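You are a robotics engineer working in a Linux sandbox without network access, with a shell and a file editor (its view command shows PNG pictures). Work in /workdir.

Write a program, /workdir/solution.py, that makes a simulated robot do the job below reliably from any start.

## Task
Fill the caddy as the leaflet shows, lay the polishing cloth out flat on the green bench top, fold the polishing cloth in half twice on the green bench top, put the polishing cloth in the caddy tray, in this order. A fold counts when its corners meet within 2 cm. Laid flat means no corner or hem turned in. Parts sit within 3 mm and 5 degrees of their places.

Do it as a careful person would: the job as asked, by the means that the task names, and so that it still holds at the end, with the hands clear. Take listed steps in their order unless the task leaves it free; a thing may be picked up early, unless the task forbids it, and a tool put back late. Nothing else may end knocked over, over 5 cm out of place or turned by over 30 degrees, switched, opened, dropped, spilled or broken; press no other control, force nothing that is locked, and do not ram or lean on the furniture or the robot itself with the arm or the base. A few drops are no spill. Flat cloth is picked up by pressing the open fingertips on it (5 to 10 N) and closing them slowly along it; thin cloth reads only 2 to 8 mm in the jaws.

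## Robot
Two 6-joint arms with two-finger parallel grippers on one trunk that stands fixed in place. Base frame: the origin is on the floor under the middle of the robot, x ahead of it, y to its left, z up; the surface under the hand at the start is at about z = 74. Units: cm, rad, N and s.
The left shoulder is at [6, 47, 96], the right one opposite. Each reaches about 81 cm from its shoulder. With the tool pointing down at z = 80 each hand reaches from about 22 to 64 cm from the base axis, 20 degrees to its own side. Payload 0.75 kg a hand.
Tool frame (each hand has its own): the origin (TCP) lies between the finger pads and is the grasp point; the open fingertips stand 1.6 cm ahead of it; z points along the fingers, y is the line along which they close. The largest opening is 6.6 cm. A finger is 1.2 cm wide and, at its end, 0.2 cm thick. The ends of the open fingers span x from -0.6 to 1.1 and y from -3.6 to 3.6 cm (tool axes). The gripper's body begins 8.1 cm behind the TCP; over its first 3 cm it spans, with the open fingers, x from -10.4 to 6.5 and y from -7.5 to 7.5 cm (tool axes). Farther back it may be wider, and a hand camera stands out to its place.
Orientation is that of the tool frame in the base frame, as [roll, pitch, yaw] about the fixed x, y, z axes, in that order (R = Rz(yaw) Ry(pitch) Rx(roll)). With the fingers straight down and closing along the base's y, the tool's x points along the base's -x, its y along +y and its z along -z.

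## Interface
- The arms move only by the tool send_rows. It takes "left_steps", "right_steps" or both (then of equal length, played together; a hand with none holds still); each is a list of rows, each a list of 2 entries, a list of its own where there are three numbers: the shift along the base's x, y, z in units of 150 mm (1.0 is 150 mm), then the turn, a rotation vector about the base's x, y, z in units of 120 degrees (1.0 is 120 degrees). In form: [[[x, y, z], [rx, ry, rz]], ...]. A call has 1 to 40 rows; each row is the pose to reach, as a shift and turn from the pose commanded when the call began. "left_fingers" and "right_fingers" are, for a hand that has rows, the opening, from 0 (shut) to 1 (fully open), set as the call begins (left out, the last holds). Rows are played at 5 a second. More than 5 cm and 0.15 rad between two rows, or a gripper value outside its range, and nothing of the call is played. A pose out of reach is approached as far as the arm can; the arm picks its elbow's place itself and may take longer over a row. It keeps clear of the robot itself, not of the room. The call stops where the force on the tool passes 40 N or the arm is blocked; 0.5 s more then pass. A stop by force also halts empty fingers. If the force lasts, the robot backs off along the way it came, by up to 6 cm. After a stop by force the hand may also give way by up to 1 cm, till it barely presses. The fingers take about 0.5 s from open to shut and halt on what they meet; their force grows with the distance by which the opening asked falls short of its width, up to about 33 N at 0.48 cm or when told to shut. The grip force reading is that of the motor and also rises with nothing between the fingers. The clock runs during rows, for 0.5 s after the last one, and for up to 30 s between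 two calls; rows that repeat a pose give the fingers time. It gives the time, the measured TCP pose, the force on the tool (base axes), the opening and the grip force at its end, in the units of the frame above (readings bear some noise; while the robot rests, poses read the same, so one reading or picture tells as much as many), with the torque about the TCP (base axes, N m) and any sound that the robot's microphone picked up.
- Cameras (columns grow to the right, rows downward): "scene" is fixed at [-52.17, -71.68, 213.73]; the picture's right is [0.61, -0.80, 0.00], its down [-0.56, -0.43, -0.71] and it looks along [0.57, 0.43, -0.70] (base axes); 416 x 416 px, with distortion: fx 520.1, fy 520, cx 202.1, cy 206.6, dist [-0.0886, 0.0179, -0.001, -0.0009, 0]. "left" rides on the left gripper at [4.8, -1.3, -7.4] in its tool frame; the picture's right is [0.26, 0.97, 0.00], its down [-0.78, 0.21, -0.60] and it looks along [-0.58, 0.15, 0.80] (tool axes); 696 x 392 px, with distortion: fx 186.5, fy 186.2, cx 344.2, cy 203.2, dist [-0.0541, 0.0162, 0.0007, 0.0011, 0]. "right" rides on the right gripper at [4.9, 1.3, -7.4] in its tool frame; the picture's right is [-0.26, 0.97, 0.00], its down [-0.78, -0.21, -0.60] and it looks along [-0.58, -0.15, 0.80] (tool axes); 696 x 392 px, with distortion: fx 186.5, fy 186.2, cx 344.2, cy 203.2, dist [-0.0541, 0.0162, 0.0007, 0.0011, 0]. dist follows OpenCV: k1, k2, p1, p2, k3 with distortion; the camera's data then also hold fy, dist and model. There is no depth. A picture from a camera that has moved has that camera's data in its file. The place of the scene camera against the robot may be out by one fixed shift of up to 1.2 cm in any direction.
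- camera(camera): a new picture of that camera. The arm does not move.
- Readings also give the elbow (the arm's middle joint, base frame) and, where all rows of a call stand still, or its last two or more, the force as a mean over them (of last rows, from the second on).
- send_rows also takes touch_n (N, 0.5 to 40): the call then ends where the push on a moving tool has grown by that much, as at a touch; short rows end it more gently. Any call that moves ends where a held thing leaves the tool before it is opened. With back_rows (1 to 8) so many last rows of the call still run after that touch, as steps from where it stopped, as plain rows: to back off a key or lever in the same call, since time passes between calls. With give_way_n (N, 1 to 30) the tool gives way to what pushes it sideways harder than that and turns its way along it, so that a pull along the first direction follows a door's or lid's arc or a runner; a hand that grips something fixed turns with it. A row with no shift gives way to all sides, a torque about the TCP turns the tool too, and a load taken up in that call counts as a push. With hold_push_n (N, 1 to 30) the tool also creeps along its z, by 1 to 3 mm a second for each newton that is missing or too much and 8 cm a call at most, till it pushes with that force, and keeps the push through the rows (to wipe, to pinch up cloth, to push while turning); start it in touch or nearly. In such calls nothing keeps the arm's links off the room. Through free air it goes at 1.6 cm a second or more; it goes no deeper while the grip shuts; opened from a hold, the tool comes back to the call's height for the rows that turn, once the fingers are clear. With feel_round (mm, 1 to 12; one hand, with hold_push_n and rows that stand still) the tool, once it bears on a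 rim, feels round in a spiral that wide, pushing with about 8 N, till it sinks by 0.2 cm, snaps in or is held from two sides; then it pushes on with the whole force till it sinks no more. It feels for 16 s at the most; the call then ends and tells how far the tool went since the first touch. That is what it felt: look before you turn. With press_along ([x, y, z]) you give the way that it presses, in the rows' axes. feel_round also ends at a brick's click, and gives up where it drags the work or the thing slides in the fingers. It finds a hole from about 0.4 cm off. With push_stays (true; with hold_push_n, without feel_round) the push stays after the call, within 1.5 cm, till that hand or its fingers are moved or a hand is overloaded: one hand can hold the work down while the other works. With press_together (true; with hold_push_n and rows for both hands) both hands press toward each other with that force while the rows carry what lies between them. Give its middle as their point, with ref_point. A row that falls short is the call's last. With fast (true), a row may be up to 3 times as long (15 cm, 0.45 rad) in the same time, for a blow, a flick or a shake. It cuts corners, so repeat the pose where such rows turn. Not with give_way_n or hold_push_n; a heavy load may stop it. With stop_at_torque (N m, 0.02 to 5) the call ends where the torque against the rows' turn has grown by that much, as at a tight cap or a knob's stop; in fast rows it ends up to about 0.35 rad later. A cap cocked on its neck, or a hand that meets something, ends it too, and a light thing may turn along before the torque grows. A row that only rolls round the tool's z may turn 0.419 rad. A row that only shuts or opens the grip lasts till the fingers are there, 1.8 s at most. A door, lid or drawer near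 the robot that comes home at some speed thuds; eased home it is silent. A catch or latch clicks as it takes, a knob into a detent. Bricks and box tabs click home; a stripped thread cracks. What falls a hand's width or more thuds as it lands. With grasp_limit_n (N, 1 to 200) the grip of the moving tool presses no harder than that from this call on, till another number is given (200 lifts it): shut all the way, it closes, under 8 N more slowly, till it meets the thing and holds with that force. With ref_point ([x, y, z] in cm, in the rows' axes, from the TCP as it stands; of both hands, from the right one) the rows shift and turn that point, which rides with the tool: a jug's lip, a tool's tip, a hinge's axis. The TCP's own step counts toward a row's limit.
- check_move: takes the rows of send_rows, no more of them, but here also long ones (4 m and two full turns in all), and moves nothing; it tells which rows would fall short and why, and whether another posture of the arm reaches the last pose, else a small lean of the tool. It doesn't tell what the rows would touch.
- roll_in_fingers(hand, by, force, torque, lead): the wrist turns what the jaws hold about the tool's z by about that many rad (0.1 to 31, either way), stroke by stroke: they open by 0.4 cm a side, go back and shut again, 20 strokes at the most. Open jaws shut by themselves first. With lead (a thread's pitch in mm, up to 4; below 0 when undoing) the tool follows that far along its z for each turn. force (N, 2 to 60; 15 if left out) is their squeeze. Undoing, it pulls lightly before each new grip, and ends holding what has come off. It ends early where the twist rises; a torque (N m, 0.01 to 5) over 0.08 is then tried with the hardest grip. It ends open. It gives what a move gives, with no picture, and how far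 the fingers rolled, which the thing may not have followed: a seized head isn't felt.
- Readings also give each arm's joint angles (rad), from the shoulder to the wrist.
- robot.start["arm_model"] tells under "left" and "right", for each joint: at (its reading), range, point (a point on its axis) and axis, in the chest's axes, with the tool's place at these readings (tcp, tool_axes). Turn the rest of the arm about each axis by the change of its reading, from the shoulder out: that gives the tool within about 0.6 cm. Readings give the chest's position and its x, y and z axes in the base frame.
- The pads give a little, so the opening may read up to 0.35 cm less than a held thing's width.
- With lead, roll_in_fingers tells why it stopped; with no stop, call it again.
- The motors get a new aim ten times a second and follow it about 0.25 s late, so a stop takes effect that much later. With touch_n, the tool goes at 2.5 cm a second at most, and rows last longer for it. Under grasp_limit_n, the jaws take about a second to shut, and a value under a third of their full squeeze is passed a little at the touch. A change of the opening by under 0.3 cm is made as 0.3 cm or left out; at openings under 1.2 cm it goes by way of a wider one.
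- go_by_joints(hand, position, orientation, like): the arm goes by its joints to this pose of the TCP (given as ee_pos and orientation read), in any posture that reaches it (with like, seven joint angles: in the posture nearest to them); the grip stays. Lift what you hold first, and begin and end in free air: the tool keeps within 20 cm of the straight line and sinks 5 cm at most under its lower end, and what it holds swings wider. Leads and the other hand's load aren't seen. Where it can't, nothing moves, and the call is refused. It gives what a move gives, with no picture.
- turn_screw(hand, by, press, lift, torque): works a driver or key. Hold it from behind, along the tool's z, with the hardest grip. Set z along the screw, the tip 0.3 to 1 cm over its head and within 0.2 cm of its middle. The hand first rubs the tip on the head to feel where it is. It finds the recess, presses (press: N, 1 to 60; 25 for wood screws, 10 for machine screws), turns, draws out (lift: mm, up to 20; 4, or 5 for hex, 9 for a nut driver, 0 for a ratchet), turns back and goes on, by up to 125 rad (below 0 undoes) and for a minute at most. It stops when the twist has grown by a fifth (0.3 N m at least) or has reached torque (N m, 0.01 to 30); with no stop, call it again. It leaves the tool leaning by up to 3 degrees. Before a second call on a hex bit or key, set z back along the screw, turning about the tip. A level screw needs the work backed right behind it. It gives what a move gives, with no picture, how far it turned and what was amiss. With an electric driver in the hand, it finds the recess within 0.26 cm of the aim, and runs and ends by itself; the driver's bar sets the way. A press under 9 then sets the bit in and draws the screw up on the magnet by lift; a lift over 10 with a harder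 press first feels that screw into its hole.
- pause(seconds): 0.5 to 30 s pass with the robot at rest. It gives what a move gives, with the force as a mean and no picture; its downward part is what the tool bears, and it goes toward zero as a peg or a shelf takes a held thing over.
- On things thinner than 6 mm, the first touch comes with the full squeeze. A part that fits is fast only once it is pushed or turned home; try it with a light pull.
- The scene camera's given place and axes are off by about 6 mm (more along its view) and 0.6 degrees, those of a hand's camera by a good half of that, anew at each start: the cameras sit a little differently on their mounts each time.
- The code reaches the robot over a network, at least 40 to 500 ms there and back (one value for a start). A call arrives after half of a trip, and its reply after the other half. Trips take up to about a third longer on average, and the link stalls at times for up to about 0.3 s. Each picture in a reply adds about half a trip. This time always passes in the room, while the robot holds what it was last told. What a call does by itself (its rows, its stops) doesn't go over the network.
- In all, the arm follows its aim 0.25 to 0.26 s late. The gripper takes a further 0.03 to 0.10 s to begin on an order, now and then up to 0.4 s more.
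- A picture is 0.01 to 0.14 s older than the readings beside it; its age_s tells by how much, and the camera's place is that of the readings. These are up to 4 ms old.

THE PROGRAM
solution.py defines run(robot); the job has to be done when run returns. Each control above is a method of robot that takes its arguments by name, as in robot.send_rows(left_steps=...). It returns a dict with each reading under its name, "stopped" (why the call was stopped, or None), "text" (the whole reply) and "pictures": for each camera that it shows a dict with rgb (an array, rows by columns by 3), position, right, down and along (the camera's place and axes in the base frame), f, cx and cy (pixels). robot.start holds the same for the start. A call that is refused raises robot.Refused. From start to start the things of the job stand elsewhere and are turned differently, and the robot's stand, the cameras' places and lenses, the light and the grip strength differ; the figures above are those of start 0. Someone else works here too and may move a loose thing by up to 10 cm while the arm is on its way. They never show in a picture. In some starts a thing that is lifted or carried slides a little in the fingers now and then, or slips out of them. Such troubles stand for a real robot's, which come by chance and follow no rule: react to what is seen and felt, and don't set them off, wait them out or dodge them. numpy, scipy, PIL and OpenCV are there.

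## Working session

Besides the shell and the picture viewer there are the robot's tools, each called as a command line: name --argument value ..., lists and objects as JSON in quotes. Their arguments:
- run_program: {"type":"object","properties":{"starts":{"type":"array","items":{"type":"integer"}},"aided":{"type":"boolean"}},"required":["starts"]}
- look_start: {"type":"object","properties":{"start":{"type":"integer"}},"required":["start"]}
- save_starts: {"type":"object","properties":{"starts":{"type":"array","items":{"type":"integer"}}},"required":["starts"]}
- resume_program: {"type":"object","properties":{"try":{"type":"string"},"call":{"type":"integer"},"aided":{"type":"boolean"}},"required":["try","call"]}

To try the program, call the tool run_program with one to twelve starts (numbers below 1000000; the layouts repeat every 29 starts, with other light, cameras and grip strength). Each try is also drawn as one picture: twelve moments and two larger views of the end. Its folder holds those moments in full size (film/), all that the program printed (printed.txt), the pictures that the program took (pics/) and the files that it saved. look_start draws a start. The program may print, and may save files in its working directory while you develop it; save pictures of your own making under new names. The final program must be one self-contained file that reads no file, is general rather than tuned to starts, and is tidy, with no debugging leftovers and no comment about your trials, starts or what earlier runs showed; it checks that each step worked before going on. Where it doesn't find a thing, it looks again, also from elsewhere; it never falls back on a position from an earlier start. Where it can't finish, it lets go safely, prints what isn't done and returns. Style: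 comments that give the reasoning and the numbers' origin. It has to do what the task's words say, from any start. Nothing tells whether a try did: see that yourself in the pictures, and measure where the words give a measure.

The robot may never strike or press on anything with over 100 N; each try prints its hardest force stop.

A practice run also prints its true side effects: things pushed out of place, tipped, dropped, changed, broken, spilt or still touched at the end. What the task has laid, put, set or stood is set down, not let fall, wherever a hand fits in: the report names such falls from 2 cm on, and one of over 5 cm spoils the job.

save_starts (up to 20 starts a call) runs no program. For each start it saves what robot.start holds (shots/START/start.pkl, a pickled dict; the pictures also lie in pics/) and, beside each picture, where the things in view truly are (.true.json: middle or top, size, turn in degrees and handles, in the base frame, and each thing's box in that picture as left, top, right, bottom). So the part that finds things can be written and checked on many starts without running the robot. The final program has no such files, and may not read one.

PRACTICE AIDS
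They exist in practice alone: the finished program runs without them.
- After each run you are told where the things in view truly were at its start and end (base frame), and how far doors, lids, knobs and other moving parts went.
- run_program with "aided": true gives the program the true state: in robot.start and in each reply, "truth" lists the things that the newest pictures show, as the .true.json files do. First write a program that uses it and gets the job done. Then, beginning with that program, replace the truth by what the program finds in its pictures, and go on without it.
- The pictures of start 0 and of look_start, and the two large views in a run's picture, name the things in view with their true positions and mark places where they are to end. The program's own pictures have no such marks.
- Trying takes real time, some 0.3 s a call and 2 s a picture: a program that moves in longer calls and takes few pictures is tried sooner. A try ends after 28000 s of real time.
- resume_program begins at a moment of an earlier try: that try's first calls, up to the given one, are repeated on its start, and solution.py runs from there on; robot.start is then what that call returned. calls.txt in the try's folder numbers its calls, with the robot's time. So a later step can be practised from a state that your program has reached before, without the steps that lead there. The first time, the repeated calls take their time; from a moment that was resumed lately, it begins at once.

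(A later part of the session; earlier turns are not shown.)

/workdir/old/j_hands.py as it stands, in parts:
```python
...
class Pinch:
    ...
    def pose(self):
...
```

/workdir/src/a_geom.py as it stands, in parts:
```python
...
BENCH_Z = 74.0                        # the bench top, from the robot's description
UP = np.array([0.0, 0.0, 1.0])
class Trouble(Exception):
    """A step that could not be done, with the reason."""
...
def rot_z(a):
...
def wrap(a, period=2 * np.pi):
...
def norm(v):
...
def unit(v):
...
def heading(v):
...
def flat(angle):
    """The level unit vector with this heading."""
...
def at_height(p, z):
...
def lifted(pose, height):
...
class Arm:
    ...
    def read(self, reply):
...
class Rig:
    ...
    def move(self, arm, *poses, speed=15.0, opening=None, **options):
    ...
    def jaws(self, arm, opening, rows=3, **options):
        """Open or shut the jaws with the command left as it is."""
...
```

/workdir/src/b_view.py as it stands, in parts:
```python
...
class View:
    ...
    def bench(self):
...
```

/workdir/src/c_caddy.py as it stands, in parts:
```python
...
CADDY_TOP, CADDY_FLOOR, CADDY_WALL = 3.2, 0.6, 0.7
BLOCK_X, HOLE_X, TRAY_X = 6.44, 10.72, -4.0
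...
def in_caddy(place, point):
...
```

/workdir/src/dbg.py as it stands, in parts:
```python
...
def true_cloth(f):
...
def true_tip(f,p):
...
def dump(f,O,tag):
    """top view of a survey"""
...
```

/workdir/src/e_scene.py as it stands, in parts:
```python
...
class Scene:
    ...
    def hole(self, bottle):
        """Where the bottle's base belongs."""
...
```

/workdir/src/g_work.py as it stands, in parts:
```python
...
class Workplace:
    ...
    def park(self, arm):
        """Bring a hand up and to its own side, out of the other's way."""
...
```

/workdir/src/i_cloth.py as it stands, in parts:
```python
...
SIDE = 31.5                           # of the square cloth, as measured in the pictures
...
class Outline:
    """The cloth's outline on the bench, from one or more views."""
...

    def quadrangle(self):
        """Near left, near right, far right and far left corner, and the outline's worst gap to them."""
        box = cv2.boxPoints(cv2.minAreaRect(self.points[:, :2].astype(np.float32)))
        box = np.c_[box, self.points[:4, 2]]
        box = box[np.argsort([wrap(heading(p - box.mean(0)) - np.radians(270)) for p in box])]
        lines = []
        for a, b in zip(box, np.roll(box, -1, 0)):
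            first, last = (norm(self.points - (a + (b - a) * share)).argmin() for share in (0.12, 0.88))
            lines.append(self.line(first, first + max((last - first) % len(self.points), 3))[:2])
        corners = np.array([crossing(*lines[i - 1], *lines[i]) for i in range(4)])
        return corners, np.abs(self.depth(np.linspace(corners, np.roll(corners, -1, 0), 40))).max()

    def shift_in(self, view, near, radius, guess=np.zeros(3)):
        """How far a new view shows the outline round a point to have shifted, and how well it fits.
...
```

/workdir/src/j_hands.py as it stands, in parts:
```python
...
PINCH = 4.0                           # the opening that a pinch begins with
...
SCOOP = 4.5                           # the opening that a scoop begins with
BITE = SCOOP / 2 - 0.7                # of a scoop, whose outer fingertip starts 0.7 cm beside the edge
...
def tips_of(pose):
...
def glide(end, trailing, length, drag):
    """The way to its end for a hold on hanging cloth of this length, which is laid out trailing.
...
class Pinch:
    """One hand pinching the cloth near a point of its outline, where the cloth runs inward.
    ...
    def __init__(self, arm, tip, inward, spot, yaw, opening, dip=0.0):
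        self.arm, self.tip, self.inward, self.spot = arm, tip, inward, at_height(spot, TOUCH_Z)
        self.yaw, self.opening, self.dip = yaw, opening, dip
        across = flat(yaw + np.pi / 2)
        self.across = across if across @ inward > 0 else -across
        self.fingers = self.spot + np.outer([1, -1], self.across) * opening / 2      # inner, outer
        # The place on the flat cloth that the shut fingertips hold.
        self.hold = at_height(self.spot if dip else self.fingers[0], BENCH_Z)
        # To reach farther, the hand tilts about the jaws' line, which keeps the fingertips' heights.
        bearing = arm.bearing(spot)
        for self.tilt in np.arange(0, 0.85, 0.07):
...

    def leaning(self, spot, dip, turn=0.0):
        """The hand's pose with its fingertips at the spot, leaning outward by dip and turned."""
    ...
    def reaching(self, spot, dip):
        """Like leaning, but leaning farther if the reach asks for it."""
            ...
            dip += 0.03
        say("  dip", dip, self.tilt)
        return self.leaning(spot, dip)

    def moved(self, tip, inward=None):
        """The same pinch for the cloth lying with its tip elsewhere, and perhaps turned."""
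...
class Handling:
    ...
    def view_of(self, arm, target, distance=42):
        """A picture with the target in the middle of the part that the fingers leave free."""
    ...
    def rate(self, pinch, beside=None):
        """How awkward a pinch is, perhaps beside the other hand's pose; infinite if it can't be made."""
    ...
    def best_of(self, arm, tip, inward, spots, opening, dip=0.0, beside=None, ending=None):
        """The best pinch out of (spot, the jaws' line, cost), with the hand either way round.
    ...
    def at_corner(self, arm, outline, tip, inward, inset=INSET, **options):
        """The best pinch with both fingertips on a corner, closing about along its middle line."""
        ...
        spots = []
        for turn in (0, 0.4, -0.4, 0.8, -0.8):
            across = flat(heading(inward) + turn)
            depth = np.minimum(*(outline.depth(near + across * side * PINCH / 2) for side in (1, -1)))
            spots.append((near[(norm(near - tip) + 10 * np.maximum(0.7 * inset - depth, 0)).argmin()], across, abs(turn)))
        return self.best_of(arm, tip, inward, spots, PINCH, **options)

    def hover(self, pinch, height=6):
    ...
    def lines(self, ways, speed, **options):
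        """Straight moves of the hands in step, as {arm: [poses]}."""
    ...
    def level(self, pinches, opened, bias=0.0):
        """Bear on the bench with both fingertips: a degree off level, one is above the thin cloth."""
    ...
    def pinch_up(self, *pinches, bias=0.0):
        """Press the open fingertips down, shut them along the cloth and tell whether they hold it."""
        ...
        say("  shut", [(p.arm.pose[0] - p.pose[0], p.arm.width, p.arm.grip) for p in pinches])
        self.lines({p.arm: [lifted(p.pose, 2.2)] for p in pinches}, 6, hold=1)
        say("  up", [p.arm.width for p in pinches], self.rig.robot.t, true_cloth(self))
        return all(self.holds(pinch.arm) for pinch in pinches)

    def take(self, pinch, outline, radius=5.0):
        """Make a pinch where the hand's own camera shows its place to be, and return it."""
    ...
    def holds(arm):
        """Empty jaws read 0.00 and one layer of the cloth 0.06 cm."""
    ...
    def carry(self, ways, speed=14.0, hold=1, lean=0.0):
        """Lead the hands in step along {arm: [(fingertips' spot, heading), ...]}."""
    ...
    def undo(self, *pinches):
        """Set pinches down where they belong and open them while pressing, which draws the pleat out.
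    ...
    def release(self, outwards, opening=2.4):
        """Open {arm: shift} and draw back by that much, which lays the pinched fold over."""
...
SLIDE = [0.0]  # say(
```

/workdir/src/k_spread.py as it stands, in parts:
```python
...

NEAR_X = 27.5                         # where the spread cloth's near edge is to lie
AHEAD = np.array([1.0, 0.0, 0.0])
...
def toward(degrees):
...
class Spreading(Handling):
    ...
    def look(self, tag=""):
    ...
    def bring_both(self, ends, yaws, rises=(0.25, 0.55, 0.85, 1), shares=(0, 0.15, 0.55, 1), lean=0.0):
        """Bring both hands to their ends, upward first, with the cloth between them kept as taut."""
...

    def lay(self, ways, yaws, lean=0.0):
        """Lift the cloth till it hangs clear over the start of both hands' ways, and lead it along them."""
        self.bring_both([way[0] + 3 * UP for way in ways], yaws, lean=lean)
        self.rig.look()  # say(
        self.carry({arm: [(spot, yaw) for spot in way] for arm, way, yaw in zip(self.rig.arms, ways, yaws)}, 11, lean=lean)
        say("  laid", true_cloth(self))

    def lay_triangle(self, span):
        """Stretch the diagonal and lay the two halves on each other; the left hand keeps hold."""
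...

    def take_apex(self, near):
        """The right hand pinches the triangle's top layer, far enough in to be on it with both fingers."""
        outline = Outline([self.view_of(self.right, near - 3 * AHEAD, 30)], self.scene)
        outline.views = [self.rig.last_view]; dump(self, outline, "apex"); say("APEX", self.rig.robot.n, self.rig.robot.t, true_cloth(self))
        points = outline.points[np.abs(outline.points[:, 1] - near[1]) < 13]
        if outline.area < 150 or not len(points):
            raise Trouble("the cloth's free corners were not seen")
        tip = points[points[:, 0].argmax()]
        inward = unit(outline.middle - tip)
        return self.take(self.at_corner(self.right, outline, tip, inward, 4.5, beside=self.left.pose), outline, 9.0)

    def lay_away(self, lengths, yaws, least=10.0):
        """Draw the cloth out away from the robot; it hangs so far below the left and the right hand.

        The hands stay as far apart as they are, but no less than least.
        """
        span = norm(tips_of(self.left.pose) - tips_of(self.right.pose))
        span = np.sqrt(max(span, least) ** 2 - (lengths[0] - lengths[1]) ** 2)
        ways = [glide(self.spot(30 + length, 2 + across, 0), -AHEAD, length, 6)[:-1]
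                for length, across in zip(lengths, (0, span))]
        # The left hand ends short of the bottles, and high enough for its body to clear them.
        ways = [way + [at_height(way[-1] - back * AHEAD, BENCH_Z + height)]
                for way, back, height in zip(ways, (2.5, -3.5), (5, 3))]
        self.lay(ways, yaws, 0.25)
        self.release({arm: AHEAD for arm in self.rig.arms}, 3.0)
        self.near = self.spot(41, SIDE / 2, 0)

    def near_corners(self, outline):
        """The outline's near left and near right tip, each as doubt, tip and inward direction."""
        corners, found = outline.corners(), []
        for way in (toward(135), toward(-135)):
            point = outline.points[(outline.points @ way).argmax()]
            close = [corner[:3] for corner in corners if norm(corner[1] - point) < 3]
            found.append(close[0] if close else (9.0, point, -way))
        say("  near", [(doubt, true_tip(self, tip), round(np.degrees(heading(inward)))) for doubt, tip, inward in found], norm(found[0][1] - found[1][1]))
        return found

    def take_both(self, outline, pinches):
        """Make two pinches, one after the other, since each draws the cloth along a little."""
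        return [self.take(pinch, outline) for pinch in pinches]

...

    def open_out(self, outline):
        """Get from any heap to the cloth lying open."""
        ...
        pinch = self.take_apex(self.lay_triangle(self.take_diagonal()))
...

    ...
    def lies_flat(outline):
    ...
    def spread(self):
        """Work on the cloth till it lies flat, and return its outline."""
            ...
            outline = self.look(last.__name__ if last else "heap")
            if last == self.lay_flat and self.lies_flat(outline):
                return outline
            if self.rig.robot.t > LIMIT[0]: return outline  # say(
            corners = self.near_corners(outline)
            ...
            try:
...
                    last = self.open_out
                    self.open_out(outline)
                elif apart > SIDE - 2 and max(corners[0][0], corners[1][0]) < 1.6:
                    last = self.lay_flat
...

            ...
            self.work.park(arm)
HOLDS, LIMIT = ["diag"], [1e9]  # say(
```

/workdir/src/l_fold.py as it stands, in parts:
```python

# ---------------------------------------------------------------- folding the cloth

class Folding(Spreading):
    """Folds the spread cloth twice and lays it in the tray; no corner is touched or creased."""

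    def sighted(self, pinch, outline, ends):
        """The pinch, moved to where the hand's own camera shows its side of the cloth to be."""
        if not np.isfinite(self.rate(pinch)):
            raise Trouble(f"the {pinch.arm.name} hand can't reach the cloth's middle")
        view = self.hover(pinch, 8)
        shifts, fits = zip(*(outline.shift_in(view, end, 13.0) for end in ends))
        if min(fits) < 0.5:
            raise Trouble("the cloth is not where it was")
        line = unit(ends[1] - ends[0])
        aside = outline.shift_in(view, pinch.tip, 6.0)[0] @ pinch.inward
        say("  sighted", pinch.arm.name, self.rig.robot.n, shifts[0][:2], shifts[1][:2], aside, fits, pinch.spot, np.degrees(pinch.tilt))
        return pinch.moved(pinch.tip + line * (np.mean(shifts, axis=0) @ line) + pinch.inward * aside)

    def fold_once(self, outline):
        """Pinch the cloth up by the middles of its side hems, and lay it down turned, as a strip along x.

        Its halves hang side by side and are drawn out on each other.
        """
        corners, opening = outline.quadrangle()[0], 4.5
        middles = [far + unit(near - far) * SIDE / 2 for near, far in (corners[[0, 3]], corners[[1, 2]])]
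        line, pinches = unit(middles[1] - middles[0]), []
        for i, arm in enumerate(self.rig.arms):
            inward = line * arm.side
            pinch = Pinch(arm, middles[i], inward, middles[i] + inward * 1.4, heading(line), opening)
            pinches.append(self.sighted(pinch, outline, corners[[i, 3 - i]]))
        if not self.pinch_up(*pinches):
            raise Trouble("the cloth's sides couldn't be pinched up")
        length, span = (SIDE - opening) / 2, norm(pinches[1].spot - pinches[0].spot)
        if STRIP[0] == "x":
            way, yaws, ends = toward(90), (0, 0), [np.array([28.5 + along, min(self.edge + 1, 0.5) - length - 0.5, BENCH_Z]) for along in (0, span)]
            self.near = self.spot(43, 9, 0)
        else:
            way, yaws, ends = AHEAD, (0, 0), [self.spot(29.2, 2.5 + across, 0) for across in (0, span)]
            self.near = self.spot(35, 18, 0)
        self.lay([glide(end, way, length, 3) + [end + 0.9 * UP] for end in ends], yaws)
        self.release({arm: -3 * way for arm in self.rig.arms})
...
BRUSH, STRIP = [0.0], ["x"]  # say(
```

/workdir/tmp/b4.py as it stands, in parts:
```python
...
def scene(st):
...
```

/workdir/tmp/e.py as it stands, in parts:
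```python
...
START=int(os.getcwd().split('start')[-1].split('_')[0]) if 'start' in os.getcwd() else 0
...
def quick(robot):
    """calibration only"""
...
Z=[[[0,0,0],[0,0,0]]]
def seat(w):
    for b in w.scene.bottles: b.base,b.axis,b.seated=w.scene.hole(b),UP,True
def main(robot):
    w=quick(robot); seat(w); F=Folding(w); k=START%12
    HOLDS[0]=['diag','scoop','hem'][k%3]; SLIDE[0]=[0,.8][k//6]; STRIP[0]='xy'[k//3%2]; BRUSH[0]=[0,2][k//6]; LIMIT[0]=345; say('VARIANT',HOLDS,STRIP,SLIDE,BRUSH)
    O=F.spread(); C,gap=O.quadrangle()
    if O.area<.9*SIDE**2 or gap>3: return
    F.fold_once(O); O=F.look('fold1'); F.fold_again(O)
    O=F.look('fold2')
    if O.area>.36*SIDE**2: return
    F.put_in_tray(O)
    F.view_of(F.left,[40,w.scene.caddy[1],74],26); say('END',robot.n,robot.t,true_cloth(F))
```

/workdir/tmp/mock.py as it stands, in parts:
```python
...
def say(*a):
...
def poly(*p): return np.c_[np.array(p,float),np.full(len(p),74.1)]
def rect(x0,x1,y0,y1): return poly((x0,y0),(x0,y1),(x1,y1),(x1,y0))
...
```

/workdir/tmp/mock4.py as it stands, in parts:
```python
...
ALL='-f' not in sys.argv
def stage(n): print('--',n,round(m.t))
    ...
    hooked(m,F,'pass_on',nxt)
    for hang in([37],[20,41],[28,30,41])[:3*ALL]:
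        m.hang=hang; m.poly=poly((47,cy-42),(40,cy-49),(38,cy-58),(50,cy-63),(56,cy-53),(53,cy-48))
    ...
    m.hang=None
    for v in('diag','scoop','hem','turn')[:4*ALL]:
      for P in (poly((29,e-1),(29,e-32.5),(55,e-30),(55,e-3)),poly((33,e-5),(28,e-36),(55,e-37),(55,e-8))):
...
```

```bash
cd /workdir; for s in 456 457 458 459 460 461 462 463 464 465 466 467; do echo == $s; awk '/^APEX/{a=$0; f=1} f&&/^  up/{u=$2; sh=prev} f&&/^  hover/{h=$0} /^  shut/{prev=$0} f&&/^LOOK/{print substr(a,6,110); print "     ", u, substr(h,index(h,"yaw"),50), "->", $6; f=0}' runs/024_start$s/log.txt; done; grep -h "^  up \[0.0\]" runs/024*/log.txt | wc -l;  grep -h "^  up" runs/024*/log.txt | wc -l; grep -h level runs/024_start45[67]/log.txt | head -30 | tr '\n' ' '
```

```text
== 456
63 170.2 T[[30.6,2.7,7.4],[37.7,-23.4,0.2],[28.4,-37.9,0.1],[45.6,-17.9,0.1]] open 0.37 top 81.4
      [0.2] yaw [36.0, 0.0, -23.0] c3 [-0.7, -0.1] -> 0.58
111 291.9 T[[30.7,3.4,5.5],[41.1,-20.1,0.1],[28.5,-36.5,0.1],[47.0,-20.0,0.5]] open 0.43 top 80.0
      [0.33] yaw [58.0, 0.0, 0.0] c3 [-0.7, 0.2] -> 0.45
159 407.0 T[[31.1,4.3,3.2],[46.0,-19.1,0.1],[28.0,-33.2,0.4],[27.7,-8.4,3.0]] open 0.43 top 80.0
      [0.23] yaw [54.0, 0.0, 0.0] c1 [0.8, -0.9] -> 0.69
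== 457
66 159.1 T[[30.5,-40.2,0.4],[52.6,-18.1,0.3],[32.1,3.5,3.7],[49.0,-17.3,0.2]] open 0.56 top 80.1
      [0.32] yaw [73.0, 0.0, 0.0] c1 [-0.8, -0.5] -> 0.41
112 263.7 T[[31.0,-38.9,0.9],[43.3,-16.8,1.1],[30.9,3.6,4.8],[43.8,-16.3,0.1]] open 0.33 top 80.7
      [0.34] yaw [33.0, 0.0, -46.0] c3 [1.2, 0.1] -> 0.41
161 377.6 T[[34.0,-30.1,1.0],[44.7,-18.4,0.2],[30.4,3.2,7.2],[44.7,-18.6,0.1]] open 0.39 top 81.7
      [0.24] yaw [59.0, 0.0, 0.0] c1 [-0.1, 0.2] -> 0.81
== 458
64 171.4 T[[31.0,3.7,3.7],[41.9,-23.2,0.1],[32.7,-29.5,0.1],[38.7,-20.8,0.1]] open 0.33 top 80.2
      [0.37] yaw [35.0, 0.0, 0.0] c1 [-0.5, -0.0] -> 0.46
124 323.0 T[[30.8,4.6,4.1],[50.1,-17.5,1.0],[29.0,-39.2,0.2],[43.6,-17.7,0.1]] open 0.58 top 80.7
      [0.3] yaw [68.0, 0.0, 0.0] c1 [-0.3, -0.0] -> 0.73
== 459
66 170.9 T[[44.2,-17.0,0.1],[30.7,4.7,5.2],[43.8,-17.2,0.1],[27.1,-37.5,0.1]] open 0.52 top 80.5
      [0.18] yaw [59.0, 0.0, 0.0] c0 [2.4, -1.3] -> 0.71
== 460
70 179.2 T[[30.6,4.0,6.1],[48.0,-18.1,0.1],[28.8,-39.2,0.1],[42.8,-16.0,0.1]] open 0.45 top 81.0
      [0.19] yaw [44.0, 0.0, -23.0] c1 [-0.5, -0.2] -> 0.84
== 461
62 154.2 T[[30.8,4.1,4.5],[45.3,-19.3,0.3],[27.1,-40.2,0.4],[49.1,-18.1,0.5]] open 0.53 top 80.6
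      [0.32] yaw [68.0, 0.0, 0.0] c3 [-0.3, 0.4] -> 0.44
110 264.2 T[[30.4,4.0,7.2],[44.3,-18.2,0.3],[28.9,-38.5,1.1],[43.7,-17.7,0.1]] open 0.42 top 81.8
      [0.21] yaw [32.0, 0.0, -23.0] c1 [-0.1, 0.4] -> 0.74
== 462
62 143.3 T[[38.2,-23.2,0.1],[30.6,-0.0,5.4],[43.9,-23.8,0.1],[31.2,-39.9,1.3]] open 0.35 top 80.6
      [0.41] yaw [51.0, 0.0, 0.0] c2 [-0.1, -0.1] -> 0.41
121 283.9 T[[41.4,-21.1,0.1],[30.5,0.5,6.4],[48.9,-18.7,0.3],[27.4,-41.2,0.1]] open 0.5 top 81.9
      [0.24] yaw [55.0, 0.0, -23.0] c2 [0.0, -0.3] -> 0.72
== 463
65 176.4 T[[36.5,-39.3,0.9],[49.3,-17.0,0.4],[30.8,3.2,5.7],[39.5,-24.1,0.2]] open 0.47 top 80.4
      [0.26] yaw [53.0, 0.0, -23.0] c1 [-0.2, -0.4] -> 0.58
109 301.7 T[[42.3,-22.2,0.5],[30.7,4.1,5.2],[25.9,-6.4,1.2],[33.7,-29.8,0.1]] open 0.3 top 80.9
      [0.19] yaw [39.0, 0.0, 0.0] c0 [-0.4, -0.3] -> 0.76
== 464
70 205.4 T[[30.8,4.0,4.7],[46.2,-19.7,0.1],[29.1,-39.4,0.1],[45.1,-16.7,0.3]] open 0.4 top 80.7
      [0.21] yaw [35.0, 0.0, -23.0] c1 [-0.9, 0.4] -> 0.89
== 465
70 176.3 T[[31.2,3.9,3.4],[47.5,-20.0,0.1],[27.4,-39.3,0.2],[47.4,-15.5,0.5]] open 0.49 top 80.4
      [0.26] yaw [57.0, 0.0, 0.0] c1 [-0.9, 0.1] -> 0.67
132 317.5 T[[42.8,-18.2,0.1],[31.9,-32.9,0.1],[46.1,-20.4,0.1],[31.2,3.6,4.5]] open 0.41 top 80.0
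      [0.14] yaw [55.0, 0.0, 0.0] c2 [-1.1, -0.3] -> 0.79
== 466
63 155.1 T[[31.7,2.8,2.6],[45.3,-21.5,0.1],[29.0,-39.4,0.1],[44.4,-15.6,0.2]] open 0.42 top 80.5
      [0.24] yaw [51.0, 0.0, 0.0] c1 [-0.6, -0.1] -> 0.75
141 332.3 T[[39.7,-18.7,1.3],[22.6,-36.6,0.1],[46.3,-19.4,0.2],[31.1,4.8,5.2]] open 0.44 top 81.1
      [0.44] yaw [54.0, 0.0, 0.0] c2 [-0.4, -0.0] -> 0.4
== 467
64 170.0 T[[29.2,-38.9,0.1],[50.5,-19.0,0.3],[31.3,3.5,2.9],[47.0,-17.5,0.1]] open 0.52 top 79.7
      [0.23] yaw [67.0, 0.0, 0.0] c1 [-0.2, -0.0] -> 0.48
110 288.5 T[[28.9,-38.3,0.1],[46.6,-19.7,0.1],[31.0,3.6,4.4],[41.3,-19.2,0.1]] open 0.47 top 79.5
      [0.82] yaw [63.0, 0.0, 0.0] c1 [1.0, -0.5] -> 0.83
2
67
   level [0.31]    level [0.18]    level [0.3]    level [0.01]    level [-0.18]    level [-0.07]    level [0.04]    level [0.04]    level [-0.32]    level [0.08]    level [-0.04]    level [-0.04]    level [-0.27]    level [-0.33]    level [-0.16]    level [0.05]    level [0.05]    level [-0.37]    level [-0.32]    level [-0.15]    level [-0.1]    level [-0.1]    level [0.27]    level [0.15]    level [0.07]    level [0.07] 
```

```bash
cd /workdir; cp src/k_spread.py old/k_spread_v4.py; cp src/l_fold.py old/l_fold_v4.py; cp src/j_hands.py old/j_hands_v4.py
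python3 - <<'E'
def sub(f,a,b):
    s=open(f).read(); assert s.count(a)==1,(f,a,s.count(a)); open(f,'w').write(s.replace(a,b))
def between(f,a,b,new):
    s=open(f).read(); i=s.index(a); j=s.index(b,i); open(f,'w').write(s[:i]+new+s[j:])
f='src/k_spread.py'
sub(f,"NEAR_X = 27.5 ","NEAR_X = 28.5 ")
between(f,'    def lay(self','    def lay_triangle','''    def lay(self, ways, yaws, lean=0.0):
        """Lift the cloth till it hangs clear over the start of both hands' ways, and lead it along them."""
        self.bring_both([way[0] + 3 * UP for way in ways], yaws, lean=lean)
        self.rig.look()  # say(
        self.carry({arm: [(spot, yaw) for spot in way] for arm, way, yaw in zip(self.rig.arms, ways, yaws)}, 11, lean=lean)
        say("  laid", true_cloth(self))

''')
between(f,'    def take_apex','    def open_out','''    def take_apex(self, near):
        """The right hand pinches the triangle's top layer, which may end 7 cm short of the lower one."""
        outline = Outline([self.view_of(self.right, near - 3 * AHEAD, 30)], self.scene)
        outline.views = [self.rig.last_view]; dump(self, outline, "apex"); say("APEX", self.rig.robot.n, self.rig.robot.t, true_cloth(self))
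        points = outline.points[np.abs(outline.points[:, 1] - near[1]) < 13]
        if outline.area < 150 or not len(points):
            raise Trouble("the cloth's free corners were not seen")
        tip = points[points[:, 0].argmax()]
        spot = tip - AHEAD * np.clip(tip[0] - 36.5, 6.5, 10)
        spots = [(spot, flat(turn), 0.5 * abs(turn)) for turn in np.arange(-1.2, 1.3, 0.4)]
        return self.take(self.best_of(self.right, tip, -AHEAD, spots, PINCH, beside=self.left.pose), outline, 9.0)

    def lay_away(self, lengths, acrosses, yaws):
        """Draw the cloth out away from the robot, from so far below each hand and right of its edge.

        Its lower end is let down in front of the bench, whose edge then combs the corners out.
        The hands stop short of the bottles, at a height that has the near hem well on the bench.
        """
        front = self.scene.front
        ways = [[self.spot(x, 1 + across, max(length - less, 5))
                 for x, less in ((front - 3.3, 1), (front - 3.3, 9), (33, 14), (44, 17), (53, 17.5))]
                + [self.spot(51.5, 1 + across, 5)] for length, across in zip(lengths, acrosses)]
        self.lay(ways, yaws, 0.25)
        self.release({arm: AHEAD for arm in self.rig.arms}, 3.0)
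        self.near = self.spot(41, SIDE / 2, 0)

    def near_corners(self, outline):
        """The outline's near left and near right tip, each as doubt, tip and inward direction."""
        corners, found = outline.corners(), []
        for way in (toward(135), toward(-135)):
            point = outline.points[(outline.points @ way).argmax()]
            close = [corner[:3] for corner in corners if norm(corner[1] - point) < 3]
            found.append(close[0] if close else (9.0, point, -way))
        say("  near", [(doubt, true_tip(self, tip), round(np.degrees(heading(inward)))) for doubt, tip, inward in found], norm(found[0][1] - found[1][1]))
        return found

    def take_both(self, outline, pinches):
        """Make two pinches, one after the other, since each draws the cloth along a little."""
        return [self.take(pinch, outline) for pinch in pinches]

    def turn_round(self, outline, corners):
        """Lay the cloth away from the robot by its near tips, so that the far ones come near."""
        pinches = []
        for arm, (_, tip, inward) in zip(self.rig.arms, corners):
            pinches.append(self.at_corner(arm, outline, tip, inward, 2.2, beside=pinches and pinches[0].pose))
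        # Where the holds lie on the cloth, going by its near hem and the better of its corners.
        point, hem = outline.longest_edge(-AHEAD)
        lengths = [SIDE - (pinch.hold - point) @ np.cross(UP, hem) for pinch in pinches]
        left = corners[0][1] if corners[0][0] < corners[1][0] else corners[1][1] - SIDE * hem
        acrosses = np.array([(pinch.spot - left) @ hem for pinch in pinches])
        say("  turn", np.degrees(heading(hem)), lengths, acrosses)
        pinches = self.take_both(outline, pinches)
        self.lay_away(np.clip(lengths, 17, 29), acrosses + max(2 - acrosses[0], 0), [pinch.yaw for pinch in pinches])

    def lay_flat(self, outline, corners):
        """Let the cloth hang from its near hem and draw it out toward the robot."""
        pinches, (variant, opening, gap, SLIDE[0], dip) = [], HOLDS[0]
        hem = unit(corners[1][1] - corners[0][1])
        square = np.cross(UP, hem)
        for arm, (_, tip, _), ending in zip(self.rig.arms, corners, self.endings):
            along = hem * arm.side
            options = dict(beside=pinches and pinches[0].pose, ending=ending)
            edge = outline.points[norm(outline.points - tip - along * 2.5).argmin()]
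            pinches.append(self.best_of(arm, tip, unit(along + square), [(edge + square * (opening / 2 - gap), square, 0)], opening, dip, **options))
        laid = [pinch.moved(*ending) for pinch, ending in zip(self.take_both(outline, pinches), self.endings)]
        self.lay([glide(p.hold, AHEAD, NEAR_X + SIDE - p.hold[0], 4.5) for p in laid], [p.yaw for p in laid])
        if variant == "scoop":
            self.lines({p.arm: [p.leaning(p.hold + UP * 0.6 - 0.5 * p.across, 0.2)] for p in laid}, 6, hold=1)
            say("  down", true_cloth(self))
            self.release({p.arm: -1.5 * p.across for p in laid})
        else:
            self.undo(*laid)
        self.near = self.spot(NEAR_X + 14, SIDE / 2, 0)
        SLIDE[0] = 0  # say(

''')
sub(f,"self.lay_away([SIDE - 1.5, SIDE - 5.5], (-np.pi / 2, pinch.yaw), 23.5)","""span = max(norm(tips_of(self.left.pose) - tips_of(self.right.pose)), 22)
        self.lay_away([SIDE - 2, SIDE - 6], [2, 1.5 + span], (-np.pi / 2, pinch.yaw))""")
sub(f,'''            if last == self.lay_flat and self.lies_flat(outline):
                return outline
            if self.rig.robot.t > LIMIT[0]: return outline  # say(''','''            if last == self.lay_flat: say("FLAT", self.lies_flat(outline), HOLDS)
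            if self.lies_flat(outline) and self.rig.robot.t > LIMIT[1]:
                return outline
            if self.rig.robot.t > LIMIT[0]: return outline  # say(''')
sub(f,"if outline.area < 0.6 * SIDE ** 2 or not 22 < apart < SIDE + 2 or troubles > 1:","if outline.area < 0.55 * SIDE ** 2 or not 18 < apart < SIDE + 2 or troubles > 1:")
sub(f,"elif apart > SIDE - 2 and max(corners[0][0], corners[1][0]) < 1.6:","""elif not troubles and apart > SIDE - 1.5 and all(
                        doubt < 1.2 and tip[0] > self.scene.front + 1.4 for doubt, tip, _ in corners):""")
sub(f,'HOLDS, LIMIT = ["diag"], [1e9]','HOLDS, LIMIT = [("scoop", 4.5, 0.7, 0, 0.17)], [1e9, 0]')
f='src/i_cloth.py'
sub(f,'''    def quadrangle(self):''','''    def longest_edge(self, outward):
        """A point on the longest straight edge that faces about outward, and its counterclockwise direction."""
        hull = cv2.convexHull(self.points[:, :2].astype(np.float32))
        ends = cv2.approxPolyDP(hull, 0.7, True)[:, 0]
        ends = np.c_[ends, self.points[:len(ends), 2]]
        edges = np.roll(ends, -1, 0) - ends
        i = (norm(edges) * np.maximum(np.cross(unit(edges), UP) @ outward - 0.6, 0) ** 0.25).argmax()
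        return ends[i], unit(edges[i])

    def quadrangle(self):''')
f='src/j_hands.py'
sub(f,"self.hold = at_height(self.spot if dip else self.fingers[0], BENCH_Z)","self.hold = at_height(self.spot + self.across * SLIDE[0] if dip else self.fingers[0], BENCH_Z)")
sub(f,'''        for turn in (0, 0.4, -0.4, 0.8, -0.8):
            across = flat(heading(inward) + turn)
            depth = np.minimum(*(outline.depth(near + across * side * PINCH / 2) for side in (1, -1)))
''','''        for turn in np.arange(-1.6, 1.3, 0.4):
            across = flat(heading(inward) + turn)
            fingers = near + across * PINCH / 2 * np.array([1, -1])[:, None, None]
            depth = np.minimum(outline.depth(fingers), fingers[..., 0] - self.scene.front).min(0)
''')
sub(f,'''        self.lines({p.arm: [lifted(p.pose, 2.2)] for p in pinches}, 6, hold=1)''','''        self.lines({p.arm: [lifted(p.pose, 2.2)] for p in pinches}, 6, hold=1)
        if pinches[0].dip: self.rig.look(pinches[0].arm)  # say(''')
open('src/l_fold.py','w').write('''

# ---------------------------------------------------------------- folding the cloth

class Folding(Spreading):
    """Folds the spread cloth twice and lays it in the tray; no corner is touched or creased."""

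    def sighted(self, pinch, outline, ends):
        """The pinch, moved to where the hand's own camera shows its side of the cloth to be."""
        if not np.isfinite(self.rate(pinch)):
            raise Trouble(f"the {pinch.arm.name} hand can't reach the cloth's middle")
        view = self.hover(pinch, 8)
        shifts, fits = zip(*(outline.shift_in(view, end, 13.0) for end in ends))
        if min(fits) < 0.5:
            raise Trouble("the cloth is not where it was")
        line = unit(ends[1] - ends[0])
        aside = outline.shift_in(view, pinch.tip, 6.0)[0] @ pinch.inward
        say("  sighted", pinch.arm.name, self.rig.robot.n, shifts[0][:2], shifts[1][:2], aside, fits, pinch.spot, np.degrees(pinch.tilt))
        return pinch.moved(pinch.tip + line * (np.mean(shifts, axis=0) @ line) + pinch.inward * aside)

    def fold_once(self, outline):
        """Pinch the cloth up by the middles of its side hems, and lay it down toward the robot.

        Its halves hang side by side and are drawn out on each other.
        """
        corners, opening = outline.quadrangle()[0], 4.5
        middles = [far + unit(near - far) * SIDE / 2 for near, far in (corners[[0, 3]], corners[[1, 2]])]
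        line, pinches = unit(middles[1] - middles[0]), []
        for i, arm in enumerate(self.rig.arms):
            inward = line * arm.side
            pinch = Pinch(arm, middles[i], inward, middles[i] + inward * 1.4, heading(line), opening)
            pinches.append(self.sighted(pinch, outline, corners[[i, 3 - i]]))
        if not self.pinch_up(*pinches):
            raise Trouble("the cloth's sides couldn't be pinched up")
        length, span = (SIDE - opening) / 2, norm(pinches[1].spot - pinches[0].spot)
        ends = [self.spot(34, 2.5 + across, 0) for across in (0, span)]
        self.lay([glide(end, AHEAD, length, 3) + [end + 0.9 * UP] for end in ends], (0, 0))
        self.release({arm: -3 * AHEAD for arm in self.rig.arms})
        self.near = self.spot(38, 18, 0)

    def scoop_side(self, arm, outline, side, dip):
        """Scoop up the middle of the cloth's near or right side; return that pinch and the way across."""
        corners = np.roll(outline.quadrangle()[0], -side, 0)
        near, far = corners[:2].mean(0), corners[2:].mean(0)
        square = np.cross(UP, unit(corners[1] - corners[0]))
        spot = near + square * (np.cos(dip) * SCOOP / 2 - 0.7)
        pinch = self.best_of(arm, near, square, [(spot, square, 0)], SCOOP, dip)
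        return self.take(pinch, outline, 11.0), far - near

    def fold_again(self, outline):
        """The right hand leads the strip's right end over onto its left end."""
        arm = self.right
        pinch, strip = self.scoop_side(arm, outline, 1, 0.17)
        way, radius = unit(strip), norm(strip) / 2 - BITE - 0.15
        # A flat arc leaves the lower half where it lies. The hand leans only about the edge that
        # it holds, so that this edge stays level.
        lean, poses = -0.05, []
        for share in np.linspace(0, 1, 10)[1:]:
            spot = pinch.hold + way * radius * (1 - np.cos(np.pi * share)) + UP * (0.9 + 0.8 * radius * np.sin(np.pi * share))
            poses.append(pinch.reaching(spot, pinch.dip + (lean - pinch.dip) * share))
        self.rig.move(arm, *poses, speed=9, hold=1)
        say("  over", arm.pose[0] - poses[-1][0], arm.width, true_cloth(self))
        if not self.holds(arm):
            raise Trouble("the cloth has slipped out")
        opened, brushed, away = (pinch.reaching(spot + way * along + UP * up, lean)
                                 for along, up in ((1, 0.3), (1 + BRUSH[0], 0.6), (BRUSH[0], 6)))
        self.rig.move(arm, opened, opening=2.4, speed=6, hold=2)
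        say("  open", true_cloth(self))
        self.rig.move(arm, brushed, away, speed=7)
        self.near = pinch.tip + 0.75 * strip

    def put_in_tray(self, outline):
        """The left hand takes the folded cloth by its near side and draws it out in the tray."""
        arm = self.left
        self.work.park(self.right)
        pinch, depth = self.scoop_side(arm, outline, 0, 0.2)
        turn = wrap(self.scene.caddy[2] - heading(pinch.across), np.pi / 2)
        way, length = rot_z(turn) @ pinch.across, norm(depth) - BITE
        end = in_caddy(self.scene.caddy, (TRAY_X, 0, CADDY_FLOOR)) - way * (norm(depth) / 2 - BITE)
        spots = glide(end, way, length, 2) + [end + UP * 0.9]
        high = UP * (length + CADDY_TOP + 2)
        self.rig.move(arm, pinch.reaching(pinch.hold + pinch.across + 0.4 * high, pinch.dip), pinch.reaching(pinch.hold + 3 * pinch.across + high, pinch.dip),
                      pinch.leaning(at_height(spots[0], BENCH_Z) + high, 0.2, turn), speed=9, hold=5)
        say("  over tray", arm.width, true_cloth(self)); self.rig.look()  # say(
        if not self.holds(arm):
            raise Trouble("the cloth has slipped out")
        self.rig.move(arm, *[pinch.leaning(spot, 0.2, turn) for spot in spots], speed=7, hold=1)
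        say("  placed", true_cloth(self))  # say(
        self.rig.jaws(arm, 2.0)
        self.rig.move(arm, pinch.leaning(spots[-1] - way * 0.8 + UP * 1.5, 0.2, turn), pinch.leaning(spots[-1] - way * 2 + UP * 9, 0.2, turn), speed=7)
BRUSH = [0.0]  # say(
''')
sub('src/j_hands.py','''        say("  dip", dip, self.tilt)
''','')
open('tmp/e17.py','w').write('''def seat(w):
    for b in w.scene.bottles: b.base,b.axis,b.seated=w.scene.hole(b),UP,True
VARIANTS=[("scoop",4.5,.7,0,.17),("scoop",4.5,.7,0,.09),("scoop",3.6,.8,1.0,.17),("pleat",4,-1,0,0)]
def main(robot):
    w=quick(robot); seat(w); F=Folding(w); k=START%12
    HOLDS[0]=VARIANTS[k%4]; BRUSH[0]=[0,2][k//6]; LIMIT[:]=540,400; say('VARIANT',HOLDS,BRUSH)
    O=F.spread(); C,gap=O.quadrangle(); SLIDE[0]=0
    if O.area<.9*SIDE**2 or gap>2.5: return
    F.fold_once(O); O=F.look('fold1'); F.fold_again(O)
    O=F.look('fold2')
    if O.area>.36*SIDE**2: return
    F.put_in_tray(O)
    F.view_of(F.left,[40,w.scene.caddy[1],74],26); say('END',robot.n,robot.t,true_cloth(F))
''')
s=open('tmp/mock4.py').read(); i=s.index("    for v in('diag'")
open('tmp/mock5.py','w').write(s[:i].replace("([37],[20,41],[28,30,41])","([37],[28,41])")+'''    for v in[("scoop",4.5,.7,0,.17),("scoop",3.6,.8,1.0,.17),("pleat",4,-1,0,0),'turn'][:4*ALL]:
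      for P in (poly((29,e-1),(29,e-32.5),(55,e-30),(55,e-3)),poly((33,e-5),(26.5,e-36),(55,e-37),(55,e-8)))+((poly((34,e-1),(28,e-7),(24,e-32),(55,e-32),(55,e-2)),poly((30,e-12),(30,e-31),(55,e-32),(55,e-8))) if v=='turn' else ()):
        stage(v); m.poly=P; O=F.look('a')
        if v!='turn': dev.HOLDS[0]=v
        (F.turn_round if v=='turn' else F.lay_flat)(O,F.near_corners(O))
    stage('fold1'); m.poly=rect(28.5,60,e,e-31.5); O=F.look('f'); F.fold_once(O); y=e-1.1
    for b in(0,2):
        dev.BRUSH[0]=b; stage('fold2'); m.poly=rect(29.2,45,y,y-31.5); O=F.look('1'); F.fold_again(O)
    for x in(27.5,31):
        stage('tray'); m.poly=rect(x,x+15.8,y,y-15.7); O=F.look('2'); F.put_in_tray(O); stage('end')
''')
E
cd tmp; python3 mock5.py 14 19 29 2>&1 | tail -120
```

```text
===== 14
-- open_out 4
  MOCK hands 1.7 [ 36.41 -23.17  94.01]
cpu 2.0101966857910156
-- open_out 100
  MOCK hands 1.8 [ 34.46 -23.51  96.23]
cpu 2.6285839080810547
-- ('scoop', 4.5, 0.7, 0, 0.17) 236
  MOCK gap left 1.0 [27.75 -3.75 77.29]
-- ('scoop', 4.5, 0.7, 0, 0.17) 295
Traceback (most recent call last):
  File "/workdir/tmp/mock5.py", line 36, in <module>
    (F.turn_round if v=='turn' else F.lay_flat)(O,F.near_corners(O))
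    ~~~~~~~~~~~~~~~~~~~~~~~~~~~~~~~~~~~~~~~~~~~^^^^^^^^^^^^^^^^^^^^^
  File "/workdir/src/k_spread.py", line 220, in lay_flat
    pinches.append(self.best_of(arm, tip, unit(along + square), [(edge + square * (opening / 2 - gap), square, 0)], opening, dip, **options))
                   ~~~~~~~~~~~~^^^^^^^^^^^^^^^^^^^^^^^^^^^^^^^^^^^^^^^^^^^^^^^^^^^^^^^^^^^^^^^^^^^^^^^^^^^^^^^^^^^^^^^^^^^^^^^^^^^^^^^^^^^^^
  File "/workdir/src/j_hands.py", line 154, in best_of
    raise Trouble(f"the {arm.name} hand can't reach the cloth at {np.round(tip[:2])}")
dev.Trouble: the right hand can't reach the cloth at [ 26. -37.]
```

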